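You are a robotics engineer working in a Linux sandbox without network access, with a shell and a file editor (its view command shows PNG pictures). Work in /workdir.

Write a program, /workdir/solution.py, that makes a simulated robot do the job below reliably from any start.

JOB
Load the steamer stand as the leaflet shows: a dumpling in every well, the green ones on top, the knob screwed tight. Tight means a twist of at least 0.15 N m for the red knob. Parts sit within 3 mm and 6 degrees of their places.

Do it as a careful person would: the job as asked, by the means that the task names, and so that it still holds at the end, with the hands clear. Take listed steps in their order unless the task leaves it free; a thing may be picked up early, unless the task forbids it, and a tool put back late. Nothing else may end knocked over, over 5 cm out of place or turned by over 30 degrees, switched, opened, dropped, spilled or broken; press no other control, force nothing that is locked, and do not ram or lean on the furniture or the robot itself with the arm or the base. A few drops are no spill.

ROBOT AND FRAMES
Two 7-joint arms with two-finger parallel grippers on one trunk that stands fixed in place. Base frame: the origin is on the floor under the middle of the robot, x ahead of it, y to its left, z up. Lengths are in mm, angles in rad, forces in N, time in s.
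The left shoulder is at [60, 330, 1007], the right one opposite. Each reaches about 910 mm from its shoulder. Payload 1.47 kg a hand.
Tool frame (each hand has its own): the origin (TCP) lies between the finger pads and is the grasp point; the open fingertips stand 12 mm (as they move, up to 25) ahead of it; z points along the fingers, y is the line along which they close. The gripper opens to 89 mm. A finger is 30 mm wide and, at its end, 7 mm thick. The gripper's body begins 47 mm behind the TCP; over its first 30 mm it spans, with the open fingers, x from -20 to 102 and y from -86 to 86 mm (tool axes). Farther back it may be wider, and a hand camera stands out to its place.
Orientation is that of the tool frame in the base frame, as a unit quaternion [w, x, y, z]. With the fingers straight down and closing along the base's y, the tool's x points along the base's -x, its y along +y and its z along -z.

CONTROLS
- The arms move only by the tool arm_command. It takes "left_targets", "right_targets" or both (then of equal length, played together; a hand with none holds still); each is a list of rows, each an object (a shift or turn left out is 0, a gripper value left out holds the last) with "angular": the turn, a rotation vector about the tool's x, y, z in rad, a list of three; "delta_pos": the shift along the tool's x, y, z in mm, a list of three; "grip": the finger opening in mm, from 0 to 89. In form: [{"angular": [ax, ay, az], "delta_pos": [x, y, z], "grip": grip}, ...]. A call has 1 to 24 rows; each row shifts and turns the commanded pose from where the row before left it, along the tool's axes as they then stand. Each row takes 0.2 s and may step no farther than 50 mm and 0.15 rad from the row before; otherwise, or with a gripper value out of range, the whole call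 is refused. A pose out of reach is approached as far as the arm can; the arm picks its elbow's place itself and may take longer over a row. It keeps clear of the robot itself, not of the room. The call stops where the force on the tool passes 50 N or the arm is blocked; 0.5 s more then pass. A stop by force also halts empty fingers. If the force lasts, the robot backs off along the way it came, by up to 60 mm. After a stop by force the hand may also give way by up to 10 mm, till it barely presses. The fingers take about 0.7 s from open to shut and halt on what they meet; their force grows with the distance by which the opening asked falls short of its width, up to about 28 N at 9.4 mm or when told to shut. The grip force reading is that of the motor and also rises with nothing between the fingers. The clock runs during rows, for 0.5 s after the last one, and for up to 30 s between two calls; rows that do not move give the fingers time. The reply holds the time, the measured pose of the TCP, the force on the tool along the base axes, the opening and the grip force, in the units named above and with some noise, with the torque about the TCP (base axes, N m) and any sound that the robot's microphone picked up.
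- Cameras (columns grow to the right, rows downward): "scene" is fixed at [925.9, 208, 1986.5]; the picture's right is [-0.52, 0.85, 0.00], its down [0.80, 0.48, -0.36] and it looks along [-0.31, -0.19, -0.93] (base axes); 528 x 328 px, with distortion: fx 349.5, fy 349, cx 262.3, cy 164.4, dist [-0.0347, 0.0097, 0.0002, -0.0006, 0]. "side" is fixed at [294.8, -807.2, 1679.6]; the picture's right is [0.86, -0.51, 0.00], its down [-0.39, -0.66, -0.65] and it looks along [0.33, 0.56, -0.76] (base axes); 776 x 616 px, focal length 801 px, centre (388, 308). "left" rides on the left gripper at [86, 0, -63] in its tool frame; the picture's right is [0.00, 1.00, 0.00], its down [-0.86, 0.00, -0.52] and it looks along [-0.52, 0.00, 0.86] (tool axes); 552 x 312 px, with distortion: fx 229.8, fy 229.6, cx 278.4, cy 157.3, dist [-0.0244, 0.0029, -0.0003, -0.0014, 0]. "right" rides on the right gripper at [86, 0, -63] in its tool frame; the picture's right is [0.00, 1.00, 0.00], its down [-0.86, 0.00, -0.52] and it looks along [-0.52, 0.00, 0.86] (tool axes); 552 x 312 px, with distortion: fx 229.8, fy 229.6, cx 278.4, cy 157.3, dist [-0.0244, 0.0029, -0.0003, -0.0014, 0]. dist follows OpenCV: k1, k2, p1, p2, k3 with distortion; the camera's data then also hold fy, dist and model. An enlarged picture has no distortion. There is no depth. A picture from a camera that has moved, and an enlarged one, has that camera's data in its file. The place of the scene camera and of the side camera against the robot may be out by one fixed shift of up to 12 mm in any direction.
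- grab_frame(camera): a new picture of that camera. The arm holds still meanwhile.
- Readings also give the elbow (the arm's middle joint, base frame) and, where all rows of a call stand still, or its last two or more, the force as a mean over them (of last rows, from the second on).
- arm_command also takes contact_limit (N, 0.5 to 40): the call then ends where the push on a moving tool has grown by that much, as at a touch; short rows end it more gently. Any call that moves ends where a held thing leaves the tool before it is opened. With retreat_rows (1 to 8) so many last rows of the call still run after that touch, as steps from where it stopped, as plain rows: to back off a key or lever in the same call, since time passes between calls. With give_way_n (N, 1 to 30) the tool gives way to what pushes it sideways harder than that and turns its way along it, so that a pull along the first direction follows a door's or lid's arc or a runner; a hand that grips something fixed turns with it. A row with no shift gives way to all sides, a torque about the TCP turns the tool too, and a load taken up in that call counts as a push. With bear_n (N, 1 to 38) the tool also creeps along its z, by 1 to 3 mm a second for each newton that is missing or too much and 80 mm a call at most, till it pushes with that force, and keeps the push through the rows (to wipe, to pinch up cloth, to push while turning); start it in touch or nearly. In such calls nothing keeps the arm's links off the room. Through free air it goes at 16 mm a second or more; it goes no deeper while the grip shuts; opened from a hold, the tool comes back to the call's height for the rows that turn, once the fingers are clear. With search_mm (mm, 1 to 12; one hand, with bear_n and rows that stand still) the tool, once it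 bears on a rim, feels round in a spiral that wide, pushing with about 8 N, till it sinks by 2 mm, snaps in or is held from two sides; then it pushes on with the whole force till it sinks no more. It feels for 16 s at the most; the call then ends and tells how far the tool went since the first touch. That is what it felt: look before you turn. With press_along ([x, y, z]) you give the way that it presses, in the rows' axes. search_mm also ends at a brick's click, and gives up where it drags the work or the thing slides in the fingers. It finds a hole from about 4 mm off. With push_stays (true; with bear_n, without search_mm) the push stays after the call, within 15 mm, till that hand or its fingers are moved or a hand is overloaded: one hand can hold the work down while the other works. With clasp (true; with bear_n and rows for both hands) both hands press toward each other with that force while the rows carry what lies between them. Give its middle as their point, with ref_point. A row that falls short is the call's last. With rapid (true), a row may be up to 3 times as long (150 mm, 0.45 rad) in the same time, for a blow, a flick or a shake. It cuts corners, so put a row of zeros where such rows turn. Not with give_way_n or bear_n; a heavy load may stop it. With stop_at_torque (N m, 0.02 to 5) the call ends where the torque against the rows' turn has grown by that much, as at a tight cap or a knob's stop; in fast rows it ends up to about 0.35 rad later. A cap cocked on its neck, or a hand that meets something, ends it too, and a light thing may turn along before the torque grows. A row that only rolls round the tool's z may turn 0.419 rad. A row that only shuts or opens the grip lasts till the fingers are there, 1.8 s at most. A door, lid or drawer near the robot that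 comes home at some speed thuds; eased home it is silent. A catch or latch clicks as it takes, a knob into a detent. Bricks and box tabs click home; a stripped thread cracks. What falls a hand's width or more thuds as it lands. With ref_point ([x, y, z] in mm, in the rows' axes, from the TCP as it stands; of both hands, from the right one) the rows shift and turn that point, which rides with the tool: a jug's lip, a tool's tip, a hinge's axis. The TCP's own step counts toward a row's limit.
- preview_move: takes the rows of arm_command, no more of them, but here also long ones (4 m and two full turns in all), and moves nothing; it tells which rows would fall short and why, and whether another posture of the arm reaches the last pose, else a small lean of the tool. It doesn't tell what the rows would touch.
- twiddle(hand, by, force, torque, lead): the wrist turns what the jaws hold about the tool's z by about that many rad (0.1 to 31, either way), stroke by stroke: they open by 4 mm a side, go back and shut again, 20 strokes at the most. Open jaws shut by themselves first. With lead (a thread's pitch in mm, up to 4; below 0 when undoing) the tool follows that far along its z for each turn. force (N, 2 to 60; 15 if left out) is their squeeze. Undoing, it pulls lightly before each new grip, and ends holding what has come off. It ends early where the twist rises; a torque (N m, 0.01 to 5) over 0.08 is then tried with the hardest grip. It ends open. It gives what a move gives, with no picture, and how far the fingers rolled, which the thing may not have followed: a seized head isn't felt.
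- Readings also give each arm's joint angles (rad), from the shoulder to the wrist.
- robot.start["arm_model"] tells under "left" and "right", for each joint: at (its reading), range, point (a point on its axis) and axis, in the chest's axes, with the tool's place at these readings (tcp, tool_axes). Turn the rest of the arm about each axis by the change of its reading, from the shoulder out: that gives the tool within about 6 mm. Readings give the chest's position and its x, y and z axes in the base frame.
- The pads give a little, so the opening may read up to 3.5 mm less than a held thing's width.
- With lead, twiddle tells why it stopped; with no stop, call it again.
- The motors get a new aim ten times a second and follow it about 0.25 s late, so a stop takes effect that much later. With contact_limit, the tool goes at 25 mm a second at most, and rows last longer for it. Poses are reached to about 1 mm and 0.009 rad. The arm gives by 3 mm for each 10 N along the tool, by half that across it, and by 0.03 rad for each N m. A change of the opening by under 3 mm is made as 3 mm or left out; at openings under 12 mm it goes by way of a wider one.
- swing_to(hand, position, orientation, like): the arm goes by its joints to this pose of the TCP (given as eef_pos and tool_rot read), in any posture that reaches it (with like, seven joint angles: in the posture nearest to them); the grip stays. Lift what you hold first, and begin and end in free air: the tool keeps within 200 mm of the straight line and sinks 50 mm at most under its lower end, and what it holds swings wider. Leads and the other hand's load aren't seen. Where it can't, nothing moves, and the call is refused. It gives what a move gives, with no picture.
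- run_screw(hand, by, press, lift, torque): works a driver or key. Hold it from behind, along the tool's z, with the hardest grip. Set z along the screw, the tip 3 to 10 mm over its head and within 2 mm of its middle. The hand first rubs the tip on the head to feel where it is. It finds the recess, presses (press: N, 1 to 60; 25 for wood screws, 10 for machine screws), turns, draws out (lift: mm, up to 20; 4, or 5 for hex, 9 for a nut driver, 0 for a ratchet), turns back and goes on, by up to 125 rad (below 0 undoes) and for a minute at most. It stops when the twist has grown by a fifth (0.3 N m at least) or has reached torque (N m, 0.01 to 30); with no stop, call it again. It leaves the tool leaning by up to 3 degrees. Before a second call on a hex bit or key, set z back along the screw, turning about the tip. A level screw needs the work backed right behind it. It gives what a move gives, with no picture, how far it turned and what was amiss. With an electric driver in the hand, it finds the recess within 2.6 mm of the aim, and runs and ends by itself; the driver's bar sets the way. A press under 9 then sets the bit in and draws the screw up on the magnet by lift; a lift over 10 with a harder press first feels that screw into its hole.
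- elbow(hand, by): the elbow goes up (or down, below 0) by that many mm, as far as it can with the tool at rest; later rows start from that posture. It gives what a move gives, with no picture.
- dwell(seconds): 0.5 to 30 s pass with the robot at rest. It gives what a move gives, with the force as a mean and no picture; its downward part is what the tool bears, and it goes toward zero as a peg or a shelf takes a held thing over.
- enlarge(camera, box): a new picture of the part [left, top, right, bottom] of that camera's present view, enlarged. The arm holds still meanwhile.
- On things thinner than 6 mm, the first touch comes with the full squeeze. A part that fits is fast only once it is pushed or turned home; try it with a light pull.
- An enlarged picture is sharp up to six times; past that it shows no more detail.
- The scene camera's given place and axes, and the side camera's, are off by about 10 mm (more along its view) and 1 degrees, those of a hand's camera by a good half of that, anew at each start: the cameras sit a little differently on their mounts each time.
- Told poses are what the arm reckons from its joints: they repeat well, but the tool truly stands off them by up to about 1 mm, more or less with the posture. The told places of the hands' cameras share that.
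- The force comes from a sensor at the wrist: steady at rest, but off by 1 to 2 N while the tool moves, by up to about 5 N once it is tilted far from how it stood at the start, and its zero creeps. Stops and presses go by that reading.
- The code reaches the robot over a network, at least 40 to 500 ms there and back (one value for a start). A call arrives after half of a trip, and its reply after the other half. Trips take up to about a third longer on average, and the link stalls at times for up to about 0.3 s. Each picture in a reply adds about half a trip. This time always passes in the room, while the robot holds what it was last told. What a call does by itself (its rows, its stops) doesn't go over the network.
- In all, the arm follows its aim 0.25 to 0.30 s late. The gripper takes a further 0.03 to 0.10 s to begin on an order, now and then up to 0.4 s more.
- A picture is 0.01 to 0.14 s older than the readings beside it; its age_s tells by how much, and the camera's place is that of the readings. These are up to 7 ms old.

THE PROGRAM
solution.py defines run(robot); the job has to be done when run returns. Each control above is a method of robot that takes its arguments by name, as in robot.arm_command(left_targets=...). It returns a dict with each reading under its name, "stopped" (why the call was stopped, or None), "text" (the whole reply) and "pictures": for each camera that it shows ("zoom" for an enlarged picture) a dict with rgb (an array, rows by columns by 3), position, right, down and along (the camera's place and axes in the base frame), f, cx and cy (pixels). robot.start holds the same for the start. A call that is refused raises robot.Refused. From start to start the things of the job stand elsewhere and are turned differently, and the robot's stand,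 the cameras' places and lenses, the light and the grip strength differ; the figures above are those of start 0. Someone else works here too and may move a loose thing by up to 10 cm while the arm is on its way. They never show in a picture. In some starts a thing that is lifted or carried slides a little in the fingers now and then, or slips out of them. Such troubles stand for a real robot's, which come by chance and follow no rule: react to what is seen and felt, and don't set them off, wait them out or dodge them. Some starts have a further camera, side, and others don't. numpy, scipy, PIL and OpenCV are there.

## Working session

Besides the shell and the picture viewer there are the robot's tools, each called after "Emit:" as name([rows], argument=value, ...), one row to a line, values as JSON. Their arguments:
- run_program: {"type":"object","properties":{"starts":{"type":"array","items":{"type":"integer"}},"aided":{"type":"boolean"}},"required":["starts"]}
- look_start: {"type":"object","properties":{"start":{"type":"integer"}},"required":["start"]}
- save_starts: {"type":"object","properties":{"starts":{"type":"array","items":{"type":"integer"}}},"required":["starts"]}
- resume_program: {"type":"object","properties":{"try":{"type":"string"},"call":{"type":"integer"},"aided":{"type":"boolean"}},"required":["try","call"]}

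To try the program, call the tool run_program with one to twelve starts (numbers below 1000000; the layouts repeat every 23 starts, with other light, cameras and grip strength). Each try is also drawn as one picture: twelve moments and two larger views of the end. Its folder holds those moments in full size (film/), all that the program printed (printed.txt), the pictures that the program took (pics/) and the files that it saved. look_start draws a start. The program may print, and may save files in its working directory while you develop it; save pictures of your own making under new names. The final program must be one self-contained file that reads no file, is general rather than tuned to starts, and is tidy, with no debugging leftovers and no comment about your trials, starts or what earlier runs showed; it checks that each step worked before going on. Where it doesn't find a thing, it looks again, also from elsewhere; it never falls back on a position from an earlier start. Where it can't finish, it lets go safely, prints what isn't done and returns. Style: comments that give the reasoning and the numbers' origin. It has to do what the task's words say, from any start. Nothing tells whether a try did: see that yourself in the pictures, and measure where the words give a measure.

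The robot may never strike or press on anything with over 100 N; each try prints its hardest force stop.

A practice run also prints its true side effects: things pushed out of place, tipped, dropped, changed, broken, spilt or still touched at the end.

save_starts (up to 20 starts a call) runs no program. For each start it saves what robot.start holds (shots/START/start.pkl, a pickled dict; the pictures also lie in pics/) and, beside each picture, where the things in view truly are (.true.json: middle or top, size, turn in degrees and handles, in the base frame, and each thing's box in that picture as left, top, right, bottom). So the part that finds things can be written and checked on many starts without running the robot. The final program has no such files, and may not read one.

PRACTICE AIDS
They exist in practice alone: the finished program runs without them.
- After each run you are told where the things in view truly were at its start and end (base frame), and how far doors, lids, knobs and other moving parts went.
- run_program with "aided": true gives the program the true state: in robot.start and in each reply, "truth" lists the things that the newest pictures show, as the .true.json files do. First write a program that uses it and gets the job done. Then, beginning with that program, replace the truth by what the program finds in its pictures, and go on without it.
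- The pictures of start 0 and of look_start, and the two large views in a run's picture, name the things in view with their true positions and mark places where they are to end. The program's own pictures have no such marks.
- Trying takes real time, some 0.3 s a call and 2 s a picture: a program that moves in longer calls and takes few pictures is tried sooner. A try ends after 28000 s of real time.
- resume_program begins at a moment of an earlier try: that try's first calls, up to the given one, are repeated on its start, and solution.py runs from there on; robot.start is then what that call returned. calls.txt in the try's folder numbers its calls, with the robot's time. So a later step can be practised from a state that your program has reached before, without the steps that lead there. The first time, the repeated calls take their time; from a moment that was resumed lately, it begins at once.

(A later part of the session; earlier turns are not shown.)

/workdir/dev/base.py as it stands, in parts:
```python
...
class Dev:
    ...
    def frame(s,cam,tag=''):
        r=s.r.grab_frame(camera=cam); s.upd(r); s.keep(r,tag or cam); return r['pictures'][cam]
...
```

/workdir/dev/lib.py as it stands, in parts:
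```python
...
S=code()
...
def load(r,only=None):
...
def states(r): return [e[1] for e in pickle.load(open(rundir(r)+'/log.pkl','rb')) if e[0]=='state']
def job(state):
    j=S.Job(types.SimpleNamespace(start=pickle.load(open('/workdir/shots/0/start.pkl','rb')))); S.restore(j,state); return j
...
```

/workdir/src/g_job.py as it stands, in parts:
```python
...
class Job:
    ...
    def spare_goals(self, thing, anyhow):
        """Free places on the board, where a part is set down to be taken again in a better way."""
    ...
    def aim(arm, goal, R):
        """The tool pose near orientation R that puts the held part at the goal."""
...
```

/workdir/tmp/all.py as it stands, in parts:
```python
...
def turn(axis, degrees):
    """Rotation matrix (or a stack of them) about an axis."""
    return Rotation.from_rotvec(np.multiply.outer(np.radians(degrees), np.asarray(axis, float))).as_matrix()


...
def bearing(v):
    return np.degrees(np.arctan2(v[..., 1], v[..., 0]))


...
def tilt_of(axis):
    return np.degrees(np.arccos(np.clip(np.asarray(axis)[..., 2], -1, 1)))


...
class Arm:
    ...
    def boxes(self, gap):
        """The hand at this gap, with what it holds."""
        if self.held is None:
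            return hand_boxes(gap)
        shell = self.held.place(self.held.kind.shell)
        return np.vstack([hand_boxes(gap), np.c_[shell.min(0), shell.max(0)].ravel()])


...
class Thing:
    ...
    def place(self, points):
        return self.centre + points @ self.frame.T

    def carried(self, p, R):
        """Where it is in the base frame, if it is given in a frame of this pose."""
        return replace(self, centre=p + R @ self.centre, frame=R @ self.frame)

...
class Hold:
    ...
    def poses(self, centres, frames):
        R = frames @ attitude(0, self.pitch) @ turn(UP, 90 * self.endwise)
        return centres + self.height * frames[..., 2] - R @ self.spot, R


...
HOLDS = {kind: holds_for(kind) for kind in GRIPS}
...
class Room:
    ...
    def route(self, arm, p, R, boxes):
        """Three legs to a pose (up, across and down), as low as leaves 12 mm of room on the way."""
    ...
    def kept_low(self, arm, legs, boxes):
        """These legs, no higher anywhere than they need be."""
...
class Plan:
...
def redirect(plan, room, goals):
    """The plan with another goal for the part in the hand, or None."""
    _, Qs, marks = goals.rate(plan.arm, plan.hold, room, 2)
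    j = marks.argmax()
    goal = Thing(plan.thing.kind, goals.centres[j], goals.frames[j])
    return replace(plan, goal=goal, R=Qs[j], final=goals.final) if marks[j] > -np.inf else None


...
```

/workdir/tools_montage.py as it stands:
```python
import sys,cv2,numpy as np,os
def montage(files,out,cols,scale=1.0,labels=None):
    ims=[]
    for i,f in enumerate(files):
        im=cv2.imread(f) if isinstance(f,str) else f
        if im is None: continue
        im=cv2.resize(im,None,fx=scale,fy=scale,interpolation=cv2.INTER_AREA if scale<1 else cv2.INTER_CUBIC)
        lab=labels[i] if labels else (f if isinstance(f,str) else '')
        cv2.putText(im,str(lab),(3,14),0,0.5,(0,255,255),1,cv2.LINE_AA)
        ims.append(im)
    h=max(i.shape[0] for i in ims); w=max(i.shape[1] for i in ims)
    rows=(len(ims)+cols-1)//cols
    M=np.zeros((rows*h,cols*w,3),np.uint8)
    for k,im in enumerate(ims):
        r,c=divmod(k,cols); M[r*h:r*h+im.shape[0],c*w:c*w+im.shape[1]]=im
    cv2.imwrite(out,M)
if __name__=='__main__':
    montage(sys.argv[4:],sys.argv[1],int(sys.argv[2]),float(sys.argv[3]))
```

```bash
cd /workdir && sed -n 425,450p runs/058_start224/calls.txt; cat dev/z2.py; cat dev/hook3.py; cat dev/lib.py | head -70
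```

```text
425 586.0 s arm_command
426 589.2 s arm_command
427 590.3 s arm_command
428 591.4 s dwell
429 593.6 s arm_command
430 597.4 s arm_command
431 598.4 s elbow
432 599.6 s arm_command
433 600.7 s dwell
434 601.8 s dwell
435 601.9 s enlarge
436 603.2 s dwell
437 604.2 s arm_command
438 606.9 s arm_command
439 608.0 s dwell
440 609.0 s arm_command
441 610.2 s arm_command
442 611.2 s arm_command
443 612.4 s elbow
444 613.6 s arm_command
445 615.1 s arm_command
446 617.7 s arm_command
447 617.8 s enlarge
448 618.0 s enlarge
449 620.0 s arm_command
450 620.1 s enlarge
"usage: z2.py run t0 t1 [every] : the program's pictures between two clock times"
from lib import *
d=rundir(sys.argv[1]); t0,t1=map(float,sys.argv[2:4])
calls=[l.split() for l in open(d+'/calls.txt')]; E=[(int(c[0]),float(c[1])) for c in calls if c[3]=='enlarge']
files=sorted(glob.glob(d+'/pics/*_zoom.png'),key=lambda f:int(os.path.basename(f).split('_')[0]))
print(len(E),len(files)); ims=[];lab=[]
for (n,t),f in zip(E,files):
    if t0<=t<=t1:
        j=json.load(open(f[:-3]+'json')); print(n,t,os.path.basename(f),j['position'],j['f'])
        ims.append(cv2.resize(cv2.imread(f),(320,181),interpolation=cv2.INTER_AREA)); lab.append(f"{os.path.basename(f)[:3]} {t:.0f}s")
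montage(ims,'tmp/m1.png',6,1,lab)

_restore, _attempt = restore, Job.attempt
def restore(j):
    reply = j.robot.dwell(seconds=0.5)
    d = pickle.load(open('/workdir/tmp/states.pkl', 'rb'))[232 if reply['clock'] < 400 else 224]; _restore(j, d)
    for arm in j.arms: arm.read(reply); arm.p, arm.R, arm.way_out, arm.opening = arm.at, arm.at_R, None, arm.gap
    j.goal = 9 if d.get('plate') else 2
    if d.get('plate'):
        arm = j.arms[0]; thing = min((t for t in j.loose if t.kind is PLATE), key=lambda t: t.centre[1]); j.loose.remove(thing)
        hold = HOLDS[PLATE][0]; pick = hold.poses(thing.centre, thing.frame @ turn(UP, 45))
        arm.held, arm.jaws, arm.opening = thing.seen_from(*pick), hold.grip, 0.0
        j.plan = Plan(arm, thing, hold, pick, -UP, None, None, True, 0)
        return True
    j.loose = [t for t in j.loose if t.kind is not SHORT]
def _a(self, kind):
    if self.done >= self.goal: raise Failure("probe ends")
    _attempt(self, kind)
Job.attempt = _a
import sys,glob,json,pickle,types,os
sys.path.insert(0,'/workdir')
from tools_montage import montage
import numpy as np, cv2
def code():
    m=types.ModuleType('sol'); sys.modules['sol']=m
    src=''.join(open(f).read() for f in sorted(glob.glob('/workdir/src/*.py')))
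    open('/workdir/tmp/all.py','w').write(src)
    exec(compile(src,'/workdir/tmp/all.py','exec'),m.__dict__); return m
S=code()
def rundir(r):
    return r if os.path.isdir(r) else sorted(glob.glob(f'/workdir/runs/{r}*'))[0]
def load(r,only=None):
    "views of a run"
    d=rundir(r); L=pickle.load(open(d+'/log.pkl','rb')); files=sorted(glob.glob(d+'/pics/*_zoom.png'),key=lambda f:int(os.path.basename(f).split('_')[0])); V=[]
    for n,(e,f) in enumerate(zip([e[1] for e in L if e[0]=='pic'],files)):
        if only is not None and n not in only: V.append(None); continue
        pic=json.load(open(f[:-3]+'json')); pic['rgb']=cv2.imread(f)[...,::-1].copy()
        cam=types.SimpleNamespace(told_place=e['told'],place=e['place'],axes=e['axes'],tint=e.get('tint',np.array([.3,-.3,4.4])),pad_give=1.5)
        v=S.View(pic,cam,e['gap']); v.meta=e; v.n=n; V.append(v)
    for e in L:
        if e[0]=='cover' and e[1]<len(V) and V[e[1]] is not None: V[e[1]].covered=cv2.imdecode(e[2],0).astype(np.float32)
    return V,L
def bgr(v): return v.picture['rgb'][...,::-1].copy()
def truth(start):
    T={}
    for f in glob.glob(f'/workdir/shots/{start%23}/pics/*.true.json'):
        for t in json.load(open(f))['things']: T[t['name'],tuple(t['centre'])]=t
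    return list(T.values())

def draw(im,v,thing,col=(0,255,255),k=1):
    P,uv,n=S.outline(v,thing)
    for p in uv: cv2.circle(im,tuple((((p+.5)*k-.5)*16).round().astype(int)),10,col,-1,cv2.LINE_AA,4)
    a=(v.project(np.array([thing.centre,thing.centre+thing.axis*15]))*k).astype(int); cv2.line(im,tuple(a[0]),tuple(a[1]),col,1,cv2.LINE_AA)
    return im
RUNS=['014_start1','014_start4','014_start8','014_start10','015_start25','015_start28','015_start32','015_start41','015_start42','015_start44']
def survey(r):
    V,L=load('runs/'+r); V=[v for v in V if v.meta['by'].endswith('/run')]
    for h in('left','right'):
        W=[v for v in V if v.meta['hand']==h]; cam=W[0].camera
        for v in W: v.camera=cam
        S.measure_tint(cam,[v for v in W if v.C[0]>500])
    return V

def states(r): return [e[1] for e in pickle.load(open(rundir(r)+'/log.pkl','rb')) if e[0]=='state']
def job(state):
    j=S.Job(types.SimpleNamespace(start=pickle.load(open('/workdir/shots/0/start.pkl','rb')))); S.restore(j,state); return j
def scans(r):
    "list of (zoom views, wide views) for each survey of a job run"
    L=pickle.load(open(rundir(r)+'/log.pkl','rb')); P=[e[1] for e in L if e[0]=='pic']
    idx=[i for i,e in enumerate(P) if e['by'].split('/')[-1] in('scan','get_bearings')]
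    V,_=load(r,set(idx)); out=[]
    for i in idx:
        if not out or i-last>5: out.append(([],[]))
        last=i; out[-1][int(V[i].f<300)].append(V[i])
    for Z,W in out:
        for h in('left','right'):
            A=[v for v in Z+W if v.meta['hand']==h]
            if not A: continue
            for v in A: v.camera=A[-1].camera
            S.measure_tint(A[-1].camera,[v for v in A if v.C[0]>500 and v.f>300])
    return out
KINDS={k.name:k for k in (*S.SMALL,S.PLATE,S.FOOT,S.ROD)}
def mkview(pic,e):
    cam=types.SimpleNamespace(told_place=e['told'],place=e['place'],axes=e['axes'],tint=e.get('tint'))
    v=S.View(pic,cam,e['gap']); v.meta=e; return v
def crop(v,centre,r=27,size=260,things=(),pts=None):
    "upright crop round a point"
    c=v.project(centre); k=size/(2*r*float(v.scale(centre)))
    M=np.array([[-k,0,size/2+k*c[0]],[0,-k,size/2+k*c[1]]])
```

```bash
cd /workdir && ls runs/058_start224/ runs/058_start224/film runs/058_start224/pics | head -60; ls runs/058_start224/pics | wc -l; cat src/e_scene.py
```

```text
runs/058_start224/:
calls.txt
dbg.txt
film
film.png
log.pkl
pics
printed.txt
solution.py

runs/058_start224/film:
00_0s.png
01_34s.png
02_59s.png
03_93s.png
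04_152s.png
05_190s.png
06_265s.png
07_330s.png
08_452s.png
09_618s.png
10_687s.png
11_796s.png

runs/058_start224/pics:
483_zoom.json
483_zoom.png
496_zoom.json
496_zoom.png
497_zoom.json
497_zoom.png
499_zoom.json
499_zoom.png
500_zoom.json
500_zoom.png
502_zoom.json
502_zoom.png
503_zoom.json
503_zoom.png
505_zoom.json
505_zoom.png
507_zoom.json
507_zoom.png
510_zoom.json
510_zoom.png
513_zoom.json
513_zoom.png
516_zoom.json
516_zoom.png
518_zoom.json
518_zoom.png
521_zoom.json
521_zoom.png
525_zoom.json
525_zoom.png
526_zoom.json
526_zoom.png
528_zoom.json
528_zoom.png
529_zoom.json
80
# ----------------------------------------------------------------------------------------------
# What lies where
# ----------------------------------------------------------------------------------------------
SMALL = (WHEAT, GREEN, SHORT, LONG, KNOB)


def colour_mask(view, colour):
    return colour(*np.moveaxis(view.tone, -1, 0))


def thick_spots(mask, least, spacing):
    """Pixel places (column, row) and radii of the largest circles that fit a mask, at least `spacing` apart."""
    depth = cv2.distanceTransform(np.pad(mask, 1).astype(np.uint8), cv2.DIST_L2, 5)[1:-1, 1:-1]
    spots = []
    while depth.max() >= least:
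        _, radius, _, place = cv2.minMaxLoc(depth)
        spots.append((np.array(place, float), radius))
        cv2.circle(depth, place, round(max(spacing, 1.4 * radius)), 0, -1)
    return spots


def blobs(view, kind, scale, nearer):
    """Pixels at which a part of this kind may be, at this scale or up to so many times nearer."""
    mask = colour_mask(view, kind.colour) & (view.covered < 0.5)
    if kind is WHEAT:
        mask &= view.contrast < 0.10 + 0.15 / scale
    mask = cv2.morphologyEx(mask.astype(np.uint8), cv2.MORPH_OPEN, disc(scale))
    # Highlights and bores leave holes.
    mask = ndimage.binary_fill_holes(cv2.morphologyEx(mask, cv2.MORPH_CLOSE, disc((0 if kind is WHEAT else 3) * scale)))
    if kind in (WHEAT, GREEN):
        return [uv for uv, radius in thick_spots(mask, 9 * scale, 26 * scale) if radius < 24 * scale * nearer]
    count, _, stats, centres = cv2.connectedComponentsWithStats(mask.astype(np.uint8))
    return [centres[i] for i in range(1, count) if 130 < stats[i, 4] / scale ** 2 < 1600 * nearer ** 2]


def best_pose(views, kind, point, floors, enough):
    """The pose that explains the pictures best, of a part near `point` that rests at one of these heights."""
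    def each(thing, slack):      # views from different postures disagree by a millimetre, so each may shift it
        fits = [fit_outline([view], thing, slack, (2, 1.2)) for view in views]
        return replace(thing, match=np.mean([fit.match for fit in fits]))

    def resting(frame, floor):
        guess = Thing(kind, point * [1, 1, 0], frame)
        return replace(guess, centre=guess.centre + UP * (floor - guess.bottom()))

    fits = [fit_outline(views, resting(np.eye(3), floor), (10, 10, 0.1, 0.1), (9, 6, 4, 2)) for floor in floors]
    upright = best_match(each(fit, (1, 1, 0.3, 0.1)) for fit in fits)
    upright.frame = np.eye(3)
    if upright.match > enough:
        return upright
    starts = ([(90, yaw) for yaw in range(0, 180, 45)] if kind in (SHORT, LONG) else
              [(90, yaw) for yaw in range(0, 360, 45)] + [(180, 0)] if kind is KNOB else
              [(tilt, yaw) for tilt in (30, 71, 159) for yaw in range(0, 360, 90)])
    fits = [fit_outline(views, resting(turn(heading(yaw), tilt), min(floors)), (10, 10, 3, 30), (9, 6, 4, 2, 1.2))
            for tilt, yaw in starts]
    fits = [each(fit_outline(views, fit, (10, 10, 3, 30), (2, 1.2)), (1, 1, 1, 0.1))
            for fit in sorted(fits, key=lambda fit: -fit.match)[:4]]
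    best = best_match(fits)
    if len(views) > 1: dbg('     poses', round(upright.match, 2), [(round(float(f.match), 2), round(tilt_of(f.axis)), round(bearing(f.axis)), round(float(f.bottom()), 1)) for f in fits])  #DBG
    return best if best.match > upright.match + 0.05 and tilt_of(best.axis) > 10 else upright


def dumpling_pose(views, guess):
    """A dumpling's pose from its silhouettes, and by how much that matches better than any quite other one."""
    rises = np.linspace(1, -1, 3000)       # axes 4 degrees apart on a golden spiral, the first upright
    axes = heading(137.508 * np.arange(len(rises))) * np.sqrt(1 - rises ** 2)[:, None] + np.outer(rises, UP)
    sightings = []
    for view in views:
        sight = unit(guess.centre - view.C)
        near = fit_outline([view], guess, (10, 10, 0.5, 0.1), (12, 8, 4), axes=swing(sight))
        near.centre = weigh_axes(view, near.centre, guess.axis[None])[1][0]
        matches, centres = weigh_axes(view, near.centre, axes)
        if matches.max() > 0.6 and coloured_share([view], near) > 0.25:
            sightings.append((matches, centres, np.eye(3) - np.outer(sight, sight)))
    if not sightings:
        return replace(guess, match=0.0), 0.0
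    matches = np.mean([matches for matches, _, _ in sightings], 0)
    # Other things being equal, it lies on one of the three sides that bear it on level ground.
    marks = matches + 0.05 * np.exp(-np.square((tilt_of(axes)[:, None] - [0, 71, 159]) / 8)).max(1)
    best = 0 if marks[0] > marks.max() - 0.03 or tilt_of(axes[marks.argmax()]) < 12 else marks.argmax()
    centre = np.linalg.solve(sum(across for _, _, across in sightings) + 0.02 * np.eye(3),
                             sum(across @ centres[best] for _, centres, across in sightings) + 0.02 * guess.centre)
    fit = replace(guess, centre=centre, frame=swing(axes[best]), match=matches[best])
    return fit, (marks[best] - marks[axes @ axes[best] < 0.8].max()) * (len(sightings) > 1)


class Table:
    """The board's outline and the furniture round it, worked out from views from above."""

    HALF = np.array([124.0, 500.0])      # half the board's size
    CELL = 2.5
    GRID = np.stack(np.meshgrid(np.arange(300, 1000, CELL), np.arange(-850, 850, CELL), indexing="ij"), -1)

    def chart(self, views, colour, z):
        """For each cell of the plane at this height, the share of the views that show this colour there."""
        points = np.dstack([self.GRID, np.full(self.GRID.shape[:2], z)])
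        votes, seen = np.zeros((2, *points.shape[:2]))
        for view in views:
            uv = view.project(points)
            shown = view.shows(uv)
            seen += shown
            votes += shown * sample(colour_mask(view, colour).astype(np.float32), uv)
        return votes / np.maximum(seen, 1)

    def discs(self, views, kind, floor, hints=()):
        """Steel discs of this kind's size that rest at this height, each with the views that show it.

        A loaded plate shows little steel, so the places in `hints` are tried in any case."""
        steel = (self.chart(views, is_steel, floor + kind.height) > 0.4).astype(np.uint8)
        steel = ndimage.binary_fill_holes(cv2.morphologyEx(steel, cv2.MORPH_CLOSE, disc(2)))
        found = []
        spots = thick_spots(steel, 40 / self.CELL, 100 / self.CELL)
        for place in [self.GRID[int(row), int(column)] for (column, row), _ in spots] + list(hints):
            guess = standing(kind, place, floor)
            near = [view for view in views if view.holds(view.project(guess.centre), -30)]
            found.append((fit_outline(near, guess, (30, 30, 0.3, 2), (20, 14, 8, 4, 2), 1.5), near))
        return sorted(found, key=lambda pair: -pair[0].match)

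    def find_plates(self, views):
        """The plates that lie on the table: discs with vents."""
        plates = [best_match(fit_vents(near, replace(rim, frame=rim.frame @ turn(UP, yaw)), (10, 10, 4, 6, 20))
                             for yaw in range(0, 90, 15))
                  for rim, near in self.discs(views, PLATE, BOARD_Z)]
        return [replace(plate, sure=True) for plate in plates if plate.match >= 14 and plate.centre[2] < BOARD_Z + 25]

    def find_board(self, views):
        """The board is wood with cloth beyond its far edge and its ends.  (The floor before it looks like wood.)"""
        evidence = (self.chart(views, is_wood, BOARD_Z) - self.chart(views, is_cloth, BOARD_Z)).astype(np.float32)
        offsets = np.moveaxis(np.mgrid[-80:81, -220:221], 0, -1) * self.CELL
        best = -np.inf
        for angle in np.arange(-5, 5.1, 0.5):
            axes = turn(UP, angle)[:2, :2]
            across, along = np.moveaxis(offsets @ axes, -1, 0)
            inside = np.minimum(self.HALF[0] - across, self.HALF[1] - abs(along))
            template = np.clip(inside / 2, -1, 1) * (abs(inside) < 25) + 0.1 * (inside > 25)
            scores = cv2.filter2D(evidence, -1, template * (across > -self.HALF[0]), borderType=cv2.BORDER_CONSTANT)
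            _, score, _, (column, row) = cv2.minMaxLoc(scores)
            if score > best:
                best, self.middle, self.axes = score, self.GRID[row, column], axes

    def inset(self, points):
        """How far points lie inside the board's outline; below 0 if outside."""
        return np.minimum(*np.moveaxis(self.HALF - abs((points[..., :2] - self.middle) @ self.axes), -1, 0))

    def before(self, points):
        """How far points lie before the board's near edge, where the table ends too."""
        return -self.HALF[0] - (points[..., :2] - self.middle) @ self.axes[:, 0]

    def floor(self, points, margin=0.0):
        return np.where(self.inset(points) > -margin, BOARD_Z, CLOTH_Z)

    def is_open(self, view, point):
        """Whether a point lies on the board or amid bare cloth, not on furniture or beyond the table."""
        around = point * [1, 1, 0] + UP * CLOTH_Z + ring(30, 24)
        around = around[view.shows(view.project(around))]
        bare = (self.inset(around) > 0) | is_cloth(*sample(view.tone, view.project(around)).T)
        return self.inset(point) > -5 or self.before(point) < 10 and bare.sum() > 0.3 * len(around)

    def floors(self, point, plates):
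        """What a part at this place may rest on: one of these plates, else board or cloth, and at the edge either."""
        return ([plate.place(WELLS[0])[2] for plate in plates if apart(point, plate.centre) < PLATE.radius]
                or sorted({float(self.floor(point, -20)), float(self.floor(point, 20))}))

    def find_parts(self, views, plates, tier):
        """The small parts on the board, on the cloth, in loose plates and on the stand's top one, the surest first."""
        sightings = []
        for view in views:
            scale = float(view.scale(view.at_height(view.centre, BOARD_Z + 10)))
            for kind in SMALL:
                for uv in blobs(view, kind, scale, 1.6 if tier else 1.0):
                    floors = self.floors(view.at_height(uv, BOARD_Z + 12), plates)
                    if tier:
                        off = [apart(view.at_height(uv, z), tier.centre)
                               for z in np.linspace(tier.centre[2] + 10, BOARD_Z + 50, 4)]
                        if off[0] < PLATE.radius - 8:
                            floors = [tier.place(WELLS[0])[2]]
                        elif min(off) < PLATE.radius - 8:      # a glimpse of a lower tier
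                            continue
                    point = view.at_height(uv, floors[-1] + kind.height * (0.5 if kind in (WHEAT, GREEN) else 0.7))
                    if view.holds(uv, 11 * scale) and (floors[0] > BOARD_Z or self.is_open(view, point)):
                        thing = best_pose([view], kind, point, floors, 0.72)
                        share = coloured_share([view], thing)
                        LOG.append(('cand', kind.name, thing.centre, thing.axis, thing.match, share, view.n))  #DBG
                        if thing.match > 0.55 and share > 0.45:
                            sightings.append(thing)
        found = []
        for thing in sorted(sightings, key=lambda thing: -thing.match):
            if all(apart(thing.centre, other.centre) > 18 for other in found):
                same = [s for s in sightings if s.kind is thing.kind and np.linalg.norm(s.centre - thing.centre) < 16]
                chances = sum(view.holds(view.project(thing.centre), 20 * view.scale(thing.centre)) for view in views)
                found.append(replace(thing, match=thing.match - 0.12 * max(chances - len(same), 0)))
        return sorted(found, key=lambda thing: -thing.match)

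    def ceiling(self, points):
        """Views from above say little of heights, so these are bounded by what was measured of the furniture:
        the cup and the rolling board are low, the bowls behind them 115 mm high, and the leaflet leans back
        by 30 degrees."""
        across, along = np.moveaxis((points[..., :2] - self.middle) @ self.axes, -1, 0)
        beyond = across - self.HALF[0] - 36
        return CLOTH_Z + np.maximum(np.where((beyond > 0) & (along > -330), 126, 48), 1.75 * beyond)

    def find_furniture(self, views, things):
        """Points on all beside the board that no line of sight to bare cloth, or to a part, has cleared."""
        masks = []
        for view in views:
            scale = float(view.scale(view.at_height(view.centre, BOARD_Z)))
            pixels = np.dstack(np.meshgrid(*map(np.arange, view.size)))
            other = (~colour_mask(view, is_cloth) & (self.inset(view.at_height(pixels, BOARD_Z)) < -5)).astype(np.uint8)
            for thing in (t for t in things if self.inset(t.centre) < t.kind.radius + 20):
                hull = cv2.convexHull(view.project(thing.place(thing.kind.shell * 1.1)).astype(np.int32))
                own = cv2.fillConvexPoly(np.zeros_like(other), hull, 1)
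                if own.any():       # furniture may stand before a part of it
                    shown = cv2.dilate(own & colour_mask(view, thing.kind.colour), disc(2 * scale))
                    other[(own > 0) & ndimage.binary_fill_holes(shown)] = 0
            # Shadows leave slivers only.  Those go, and the corners of larger things stay.
            other &= cv2.dilate(cv2.erode(other, disc(5 * scale)), disc(7 * scale))
            _, labels, stats, _ = cv2.connectedComponentsWithStats(other)
            white = np.bincount(labels.ravel(), (colour_mask(view, is_steel) | colour_mask(view, is_wheat)).ravel())
            flour = (stats[:, 4] < 2500 * scale ** 2) & (white > 0.6 * stats[:, 4])
            other[flour[labels]] = 0
            masks.append(cv2.morphologyEx(other, cv2.MORPH_CLOSE, disc(4 * scale)))
        points = []
        for step, low, high in (4, 0, 48), (10, 40, 250):       # finely where the fingers go
            cells = np.moveaxis(np.mgrid[350:1050:step, -800:800:step, low + step / 2:high:step], 0, -1) + UP * CLOTH_Z
            solid = (self.inset(cells) < -6) & (self.before(cells) < 0) & (cells[..., 2] < self.ceiling(cells))
            for view, mask in zip(views, masks):
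                uv = view.project(cells[solid])
                solid[solid.copy()] = ~view.shows(uv) | (sample(mask, uv) > 0)
            points.append(cells[solid & ~ndimage.binary_erosion(solid, border_value=1)])
        edge = np.concatenate([np.linspace(a, b, 200) for a, b in zip([(-1, -1), (-1, 1), (1, 1), (1, -1)],
                                                                     [(-1, 1), (1, 1), (1, -1), (-1, -1)])])
        self.furniture = np.concatenate(points)
        self.rim = np.c_[self.middle + (edge * self.HALF) @ self.axes.T, np.full(len(edge), BOARD_Z - 3)]


def measure_tint(camera, views):
    """The board's tone tells a camera's cast and exposure.

    Board and cloth are the commonest pair of hues that differ by 0.24 in red and 0.12 in blue, under any cast."""
    tones = np.concatenate([view.raw_tone[::4, ::4].reshape(-1, 3) for view in views])
    edges = np.arange(-1.5, 1.5, 0.02)
    counts = ndimage.gaussian_filter(np.histogram2d(tones[:, 0], tones[:, 1], [edges, edges])[0], (1.5, 3))
    pairs = counts * np.roll(counts, (12, -6), (0, 1))
    hue = edges[list(np.unravel_index(pairs.argmax(), pairs.shape))] + 0.01
    camera.tint = np.median(tones[(abs(tones[:, :2] - hue) < (0.13, 0.25)).all(1)], 0)
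    for view in views:
        view.__dict__.pop("tone", None)
```

View /workdir/runs/058_start224/film.png

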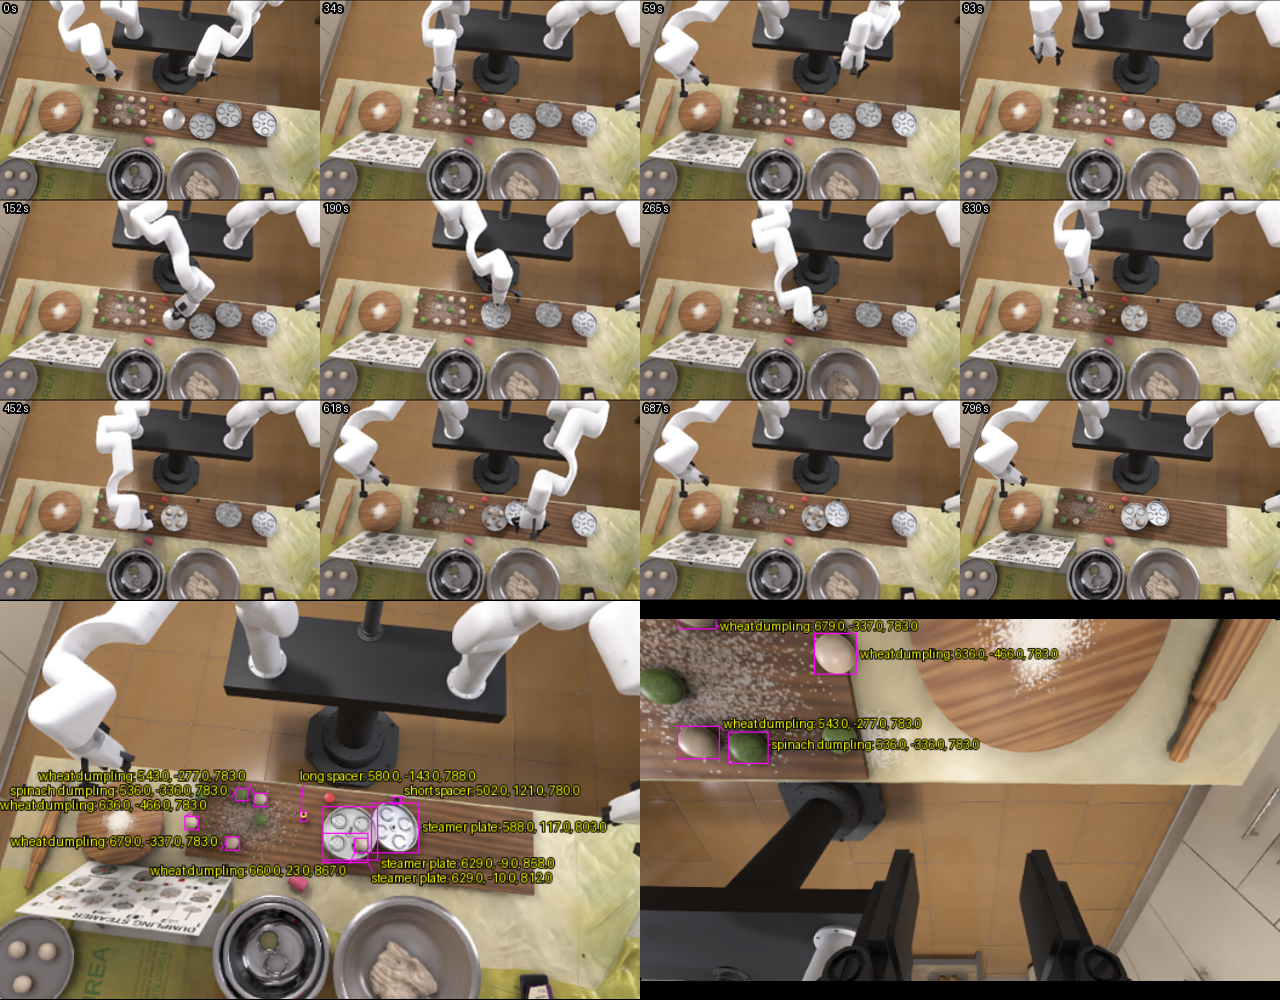

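```bash
cd /workdir && cat src/a_basics.py | sed -n 1,123p | grep -v "^$" | head -110; cat runs/058_start224/pics/483_zoom.json; cat dev/n8.py
```

```text
"""Load the steamer stand as the leaflet shows and screw its knob tight.
Leaflet: short spacer, plate, 4 wheat dumplings, long spacer, plate, 4 wheat dumplings, long spacer,
plate, 4 green dumplings, short spacer, knob.  The tiers stand well above well.
Everything is found with the two hand cameras.  Lengths are in mm and in the base frame unless a name
or a comment says otherwise.
"""
import math
from contextlib import suppress
from dataclasses import dataclass, replace
from functools import cached_property
from itertools import islice, product
import cv2
import numpy as np
from scipy import ndimage
from scipy.optimize import least_squares
from scipy.spatial import cKDTree
from scipy.spatial.transform import Rotation
import pickle, time, traceback  #DBG
np.set_printoptions(precision=2, suppress=True, linewidth=200)  #DBG
LOG = []  #DBG
def dbg(*a, **k):  #DBG
    with open('dbg.txt' if 'solution' in str(globals().get('__file__', 'solution')) and __name__ != 'sol' else '/dev/stdout', 'a') as f: print(*a, **k, file=f)  #DBG
# ----------------------------------------------------------------------------------------------
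# Sizes, measured by triangulation in enlarged hand-camera pictures
# ----------------------------------------------------------------------------------------------
CLOTH_Z = 759.0        # the table's top
BOARD_Z = 769.0        # the long wooden board on it
ROD_TOP = BOARD_Z + 169.0      # the stand's rod, threaded at the top
THREAD_START = 5.0     # the knob's thread (M8, pitch 1.25) begins this far up its bore
HUB = 8.0              # a plate's thickness at its hub, where it lies between two spacers
UP = np.array([0.0, 0.0, 1.0])
DOWN = np.diag([-1.0, 1.0, -1.0])            # fingers straight down, camera towards -x
class Failure(Exception):
    """The job cannot be carried on."""
class Trouble(Exception):
    """A step went wrong in a way that a fresh look and another attempt may mend."""
    weight = 1         # how many attempts it uses up
class Lost(Trouble):
    """Something is not where it was last seen."""
    weight = 2
class Bumped(Lost):
    """The arm ran into something, so it must not try the same many times."""
    weight = 9
class Stuck(Trouble):
    """A joint has come to its end."""
class Halted(Exception):
    """The arm stopped as for a slip, but the part is still in the fingers."""
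class Slipped(Lost):
    """A part has left the fingers."""
def turn(axis, degrees):
    """Rotation matrix (or a stack of them) about an axis."""
    return Rotation.from_rotvec(np.multiply.outer(np.radians(degrees), np.asarray(axis, float))).as_matrix()
def unit(v):
    v = np.asarray(v, float)
    return v / np.maximum(np.linalg.norm(v, axis=-1, keepdims=True), 1e-9)
def apart(a, b):
    """Level distance."""
    return np.linalg.norm((a - b)[..., :2], axis=-1)
def heading(degrees):
    a = np.radians(degrees)
    return np.stack([np.cos(a), np.sin(a), np.zeros_like(a)], -1)
def bearing(v):
    return np.degrees(np.arctan2(v[..., 1], v[..., 0]))
def wrap(degrees, period=360.0):
    return (degrees + period / 2) % period - period / 2
def tilt_of(axis):
    return np.degrees(np.arccos(np.clip(np.asarray(axis)[..., 2], -1, 1)))
def swing(axis):
    """The shortest rotation that takes the vertical to this axis."""
    axis = np.asarray(axis, float)
    pivot = unit(np.cross(UP, axis) + [1e-7, 0, 0])
    return Rotation.from_rotvec(pivot * np.radians(tilt_of(axis))[..., None]).as_matrix()
def attitude(yaw, pitch=0.0):
    """Tool orientation.  The camera stands towards yaw + 180; with pitch > 0 its side goes down."""
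    return turn(UP, yaw) @ DOWN @ turn((0, -1, 0), pitch)
def apply(R, v):
    """R @ v for stacks of matrices and vectors."""
    return (R @ np.asarray(v, float)[..., None])[..., 0]
def ring(radius, count, start=0.0):
    return radius * heading(start + np.arange(count) * 360.0 / count)
{"position": [677.5, -10.8, 1087.7], "right": [-0.0005, -1.0, -0.0065], "down": [-0.8564, -0.0028, 0.5162], "along": [-0.5162, 0.0058, -0.8564], "f": 275.2, "cx": 207.5, "cy": 120.7, "age_s": 0.078}"states for resuming the two failed tries of run 056 (final build, so no log)"
from fin import *
from dataclasses import replace
out={}
j,view,N=final_run('056_start232')
V=[view(n,0) for n in N if 177<=n<=204]+[view(n,1) for n in N if 209<=n<=235]
def take(j,V):
    Z=[v for v in V if v.f>300]; W=[v for v in V if v.f<300]
    for a in j.arms: S.measure_tint(a.camera,[v for v in Z if v.camera is a.camera and v.C[0]>500])
    j.table.find_board(Z+W); j.scan=lambda rows,slant=0: ([],[]) if slant else (Z,W); j.survey()
take(j,V); S.LOG.clear(); S.dump(j); out[232]=S.LOG[-1][1]; out[232]['survey']=True
j,view,N=final_run('056_start224')
j.stand=S.standing(S.FOOT,np.array([628.,-10]),S.BOARD_Z)
for k in S.LEAFLET[:7]:
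    if k in S.DUMPLINGS: w=j.empty_wells()[0]; j.load.append(replace(S.standing(k,w,w[2]),sure=True))
    else: j.load.append(replace(j.seat(k),sure=True))
take(j,[view(n,0) for n in N if 405<=n<=431]+[view(n,1) for n in N if 437<=n<=462])
S.LOG.clear(); S.dump(j); out[224]=S.LOG[-1][1]; out[224]['plate']=True
pickle.dump(out,open('tmp/states.pkl','wb'))
```

View /workdir/runs/058_start224/pics/483_zoom.png

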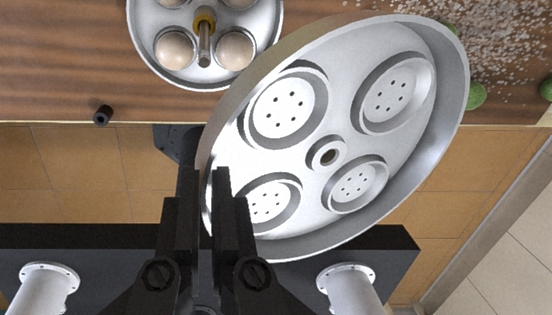

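```bash
cd /workdir && cat > dev/n9.py <<'EOF'
from lib import *
from dataclasses import replace
L=pickle.load(open('runs/058_start224/log.pkl','rb'))
st=[e[1] for e in L if e[0]=='state']; print([s['clock'] for s in st])
j=job(st[1]); arm=j.arms[0]; print(arm.p,arm.R,arm.held.centre,arm.held.axis, j.stand.centre)
d=pickle.load(open('tmp/states.pkl','rb'))[224]; j0=job(d)
thing=min((t for t in j0.loose if t.kind is S.PLATE), key=lambda t: t.centre[1])
hold=S.HOLDS[S.PLATE][0]; pick=hold.poses(thing.centre,thing.frame@S.turn(S.UP,45))
arm.jaws=hold.grip
j.plan=S.Plan(arm,thing,hold,pick,-S.UP,None,None,False,0)
plan=S.redirect(j.plan,j.room(),j.spare_goals(thing,True))
p,R=j.aim(arm,plan.goal,plan.R); print(plan.goal.centre,p,R)
room=j.room(); legs=room.route(arm,p+S.LOW*S.UP,R,arm.boxes(arm.gap)); legs=room.kept_low(arm,legs,arm.boxes(arm.gap))
for ps,Rs in legs:
    for q,Q in zip(ps,Rs):
        h=arm.held.carried(q,Q); sh=h.place(h.kind.shell)
        from scipy.spatial import cKDTree
        print(q.round(), h.centre.round(), 'tilt',round(S.tilt_of(h.axis)),'low',round(sh[:,2].min()),'clear',round(cKDTree(room.points).query(sh)[0].min()), 'yaw', round(S.bearing(Q[:,1])))
    print()
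EOF
python3 dev/n9.py
```

```text
[601.8, 603.2, 675.4, 727.6, 789.9]
[ 591.3  -10.7 1024.4] [[ 1.    0.    0.  ]
 [ 0.   -1.    0.01]
 [ 0.   -0.01 -1.  ]] [-0.25 65.87 47.63] [-0.    0.27 -0.96] [629.39  -9.54 775.  ]
[562.83 307.86 777.5 ] [636.75 289.18 805.66] [[-0.24 -0.93 -0.26]
 [-0.97  0.23  0.07]
 [-0.    0.27 -0.96]]
[ 591.  -11. 1024.] [591. -76. 976.] tilt 16 low 948 clear 46 yaw -90
[ 591.  -11. 1028.] [591. -76. 980.] tilt 16 low 952 clear 50 yaw -90
[ 591.  -11. 1032.] [591. -76. 983.] tilt 16 low 955 clear 53 yaw -90
[ 591.  -11. 1035.] [591. -76. 987.] tilt 16 low 959 clear 57 yaw -90
[ 591.  -11. 1039.] [591. -76. 991.] tilt 16 low 962 clear 60 yaw -90
[ 591.  -11. 1042.] [591. -76. 994.] tilt 16 low 966 clear 64 yaw -90
[ 591.  -11. 1046.] [591. -76. 998.] tilt 16 low 970 clear 67 yaw -90
[ 591.  -11. 1049.] [ 591.  -76. 1001.] tilt 16 low 973 clear 71 yaw -90

[ 593.   -2. 1049.] [ 588.  -67. 1001.] tilt 16 low 973 clear 70 yaw -93
[ 594.    7. 1049.] [ 585.  -58. 1001.] tilt 16 low 973 clear 68 yaw -96
[ 595.   16. 1049.] [ 583.  -49. 1001.] tilt 16 low 973 clear 67 yaw -99
[ 596.   25. 1049.] [ 580.  -39. 1001.] tilt 16 low 973 clear 65 yaw -103
[ 597.   33. 1049.] [ 577.  -29. 1001.] tilt 16 low 973 clear 62 yaw -106
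[ 599.   42. 1049.] [ 575.  -19. 1002.] tilt 16 low 974 clear 59 yaw -109
[ 600.   51. 1049.] [ 572.   -9. 1002.] tilt 16 low 974 clear 56 yaw -112
[ 601.   60. 1049.] [ 570.    1. 1002.] tilt 16 low 975 clear 53 yaw -115
[ 602.   69. 1049.] [ 568.   12. 1003.] tilt 16 low 975 clear 51 yaw -118
[ 603.   78. 1049.] [ 565.   23. 1003.] tilt 15 low 976 clear 50 yaw -121
[ 605.   86. 1049.] [ 563.   33. 1004.] tilt 15 low 977 clear 50 yaw -124
[ 606.   95. 1049.] [ 561.   44. 1004.] tilt 15 low 978 clear 51 yaw -127
[ 607.  104. 1049.] [ 560.   56. 1005.] tilt 14 low 979 clear 54 yaw -130
[ 608.  113. 1049.] [ 558.   67. 1006.] tilt 14 low 980 clear 59 yaw -133
[ 610.  122. 1049.] [ 556.   78. 1006.] tilt 14 low 981 clear 65 yaw -136
[ 611.  131. 1034.] [555.  90. 992.] tilt 13 low 967 clear 63 yaw -139
[612. 139. 944.] [554. 101. 903.] tilt 13 low 879 clear 52 yaw -142
[613. 148. 944.] [552. 113. 903.] tilt 12 low 880 clear 58 yaw -145
[614. 157. 944.] [551. 125. 904.] tilt 12 low 882 clear 64 yaw -148
[616. 166. 929.] [551. 137. 890.] tilt 11 low 868 clear 58 yaw -151
[617. 175. 929.] [550. 149. 891.] tilt 10 low 870 clear 64 yaw -154
[618. 184. 929.] [550. 161. 892.] tilt 10 low 871 clear 72 yaw -157
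[619. 192. 897.] [549. 173. 860.] tilt 9 low 840 clear 49 yaw -160
[620. 201. 896.] [549. 185. 861.] tilt 8 low 842 clear 51 yaw -163
[622. 210. 896.] [549. 197. 861.] tilt 8 low 843 clear 53 yaw -166
[623. 219. 896.] [550. 210. 862.] tilt 7 low 845 clear 58 yaw -169
[624. 228. 895.] [550. 222. 862.] tilt 6 low 846 clear 64 yaw -172
[625. 237. 895.] [551. 234. 862.] tilt 5 low 847 clear 71 yaw -175
[627. 245. 894.] [552. 247. 862.] tilt 5 low 848 clear 80 yaw -179
[628. 254. 893.] [553. 259. 862.] tilt 4 low 849 clear 84 yaw 178
[629. 263. 893.] [554. 271. 862.] tilt 3 low 850 clear 85 yaw 175
[630. 272. 892.] [555. 284. 862.] tilt 2 low 851 clear 86 yaw 172
[631. 281. 891.] [557. 296. 862.] tilt 1 low 852 clear 87 yaw 169
[633. 289. 890.] [559. 308. 862.] tilt 0 low 853 clear 87 yaw 166

[633. 289. 889.] [559. 308. 861.] tilt 0 low 852 clear 86 yaw 166
[633. 289. 888.] [559. 308. 860.] tilt 0 low 851 clear 85 yaw 166
[634. 289. 888.] [560. 308. 860.] tilt 0 low 851 clear 85 yaw 166
[634. 289. 888.] [560. 308. 860.] tilt 0 low 851 clear 85 yaw 166
[635. 289. 888.] [561. 308. 860.] tilt 0 low 851 clear 85 yaw 166
[636. 289. 888.] [562. 308. 860.] tilt 0 low 851 clear 85 yaw 166
[636. 289. 879.] [562. 308. 851.] tilt 0 low 842 clear 77 yaw 166
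[637. 289. 851.] [563. 308. 822.] tilt 0 low 814 clear 49 yaw 166
```

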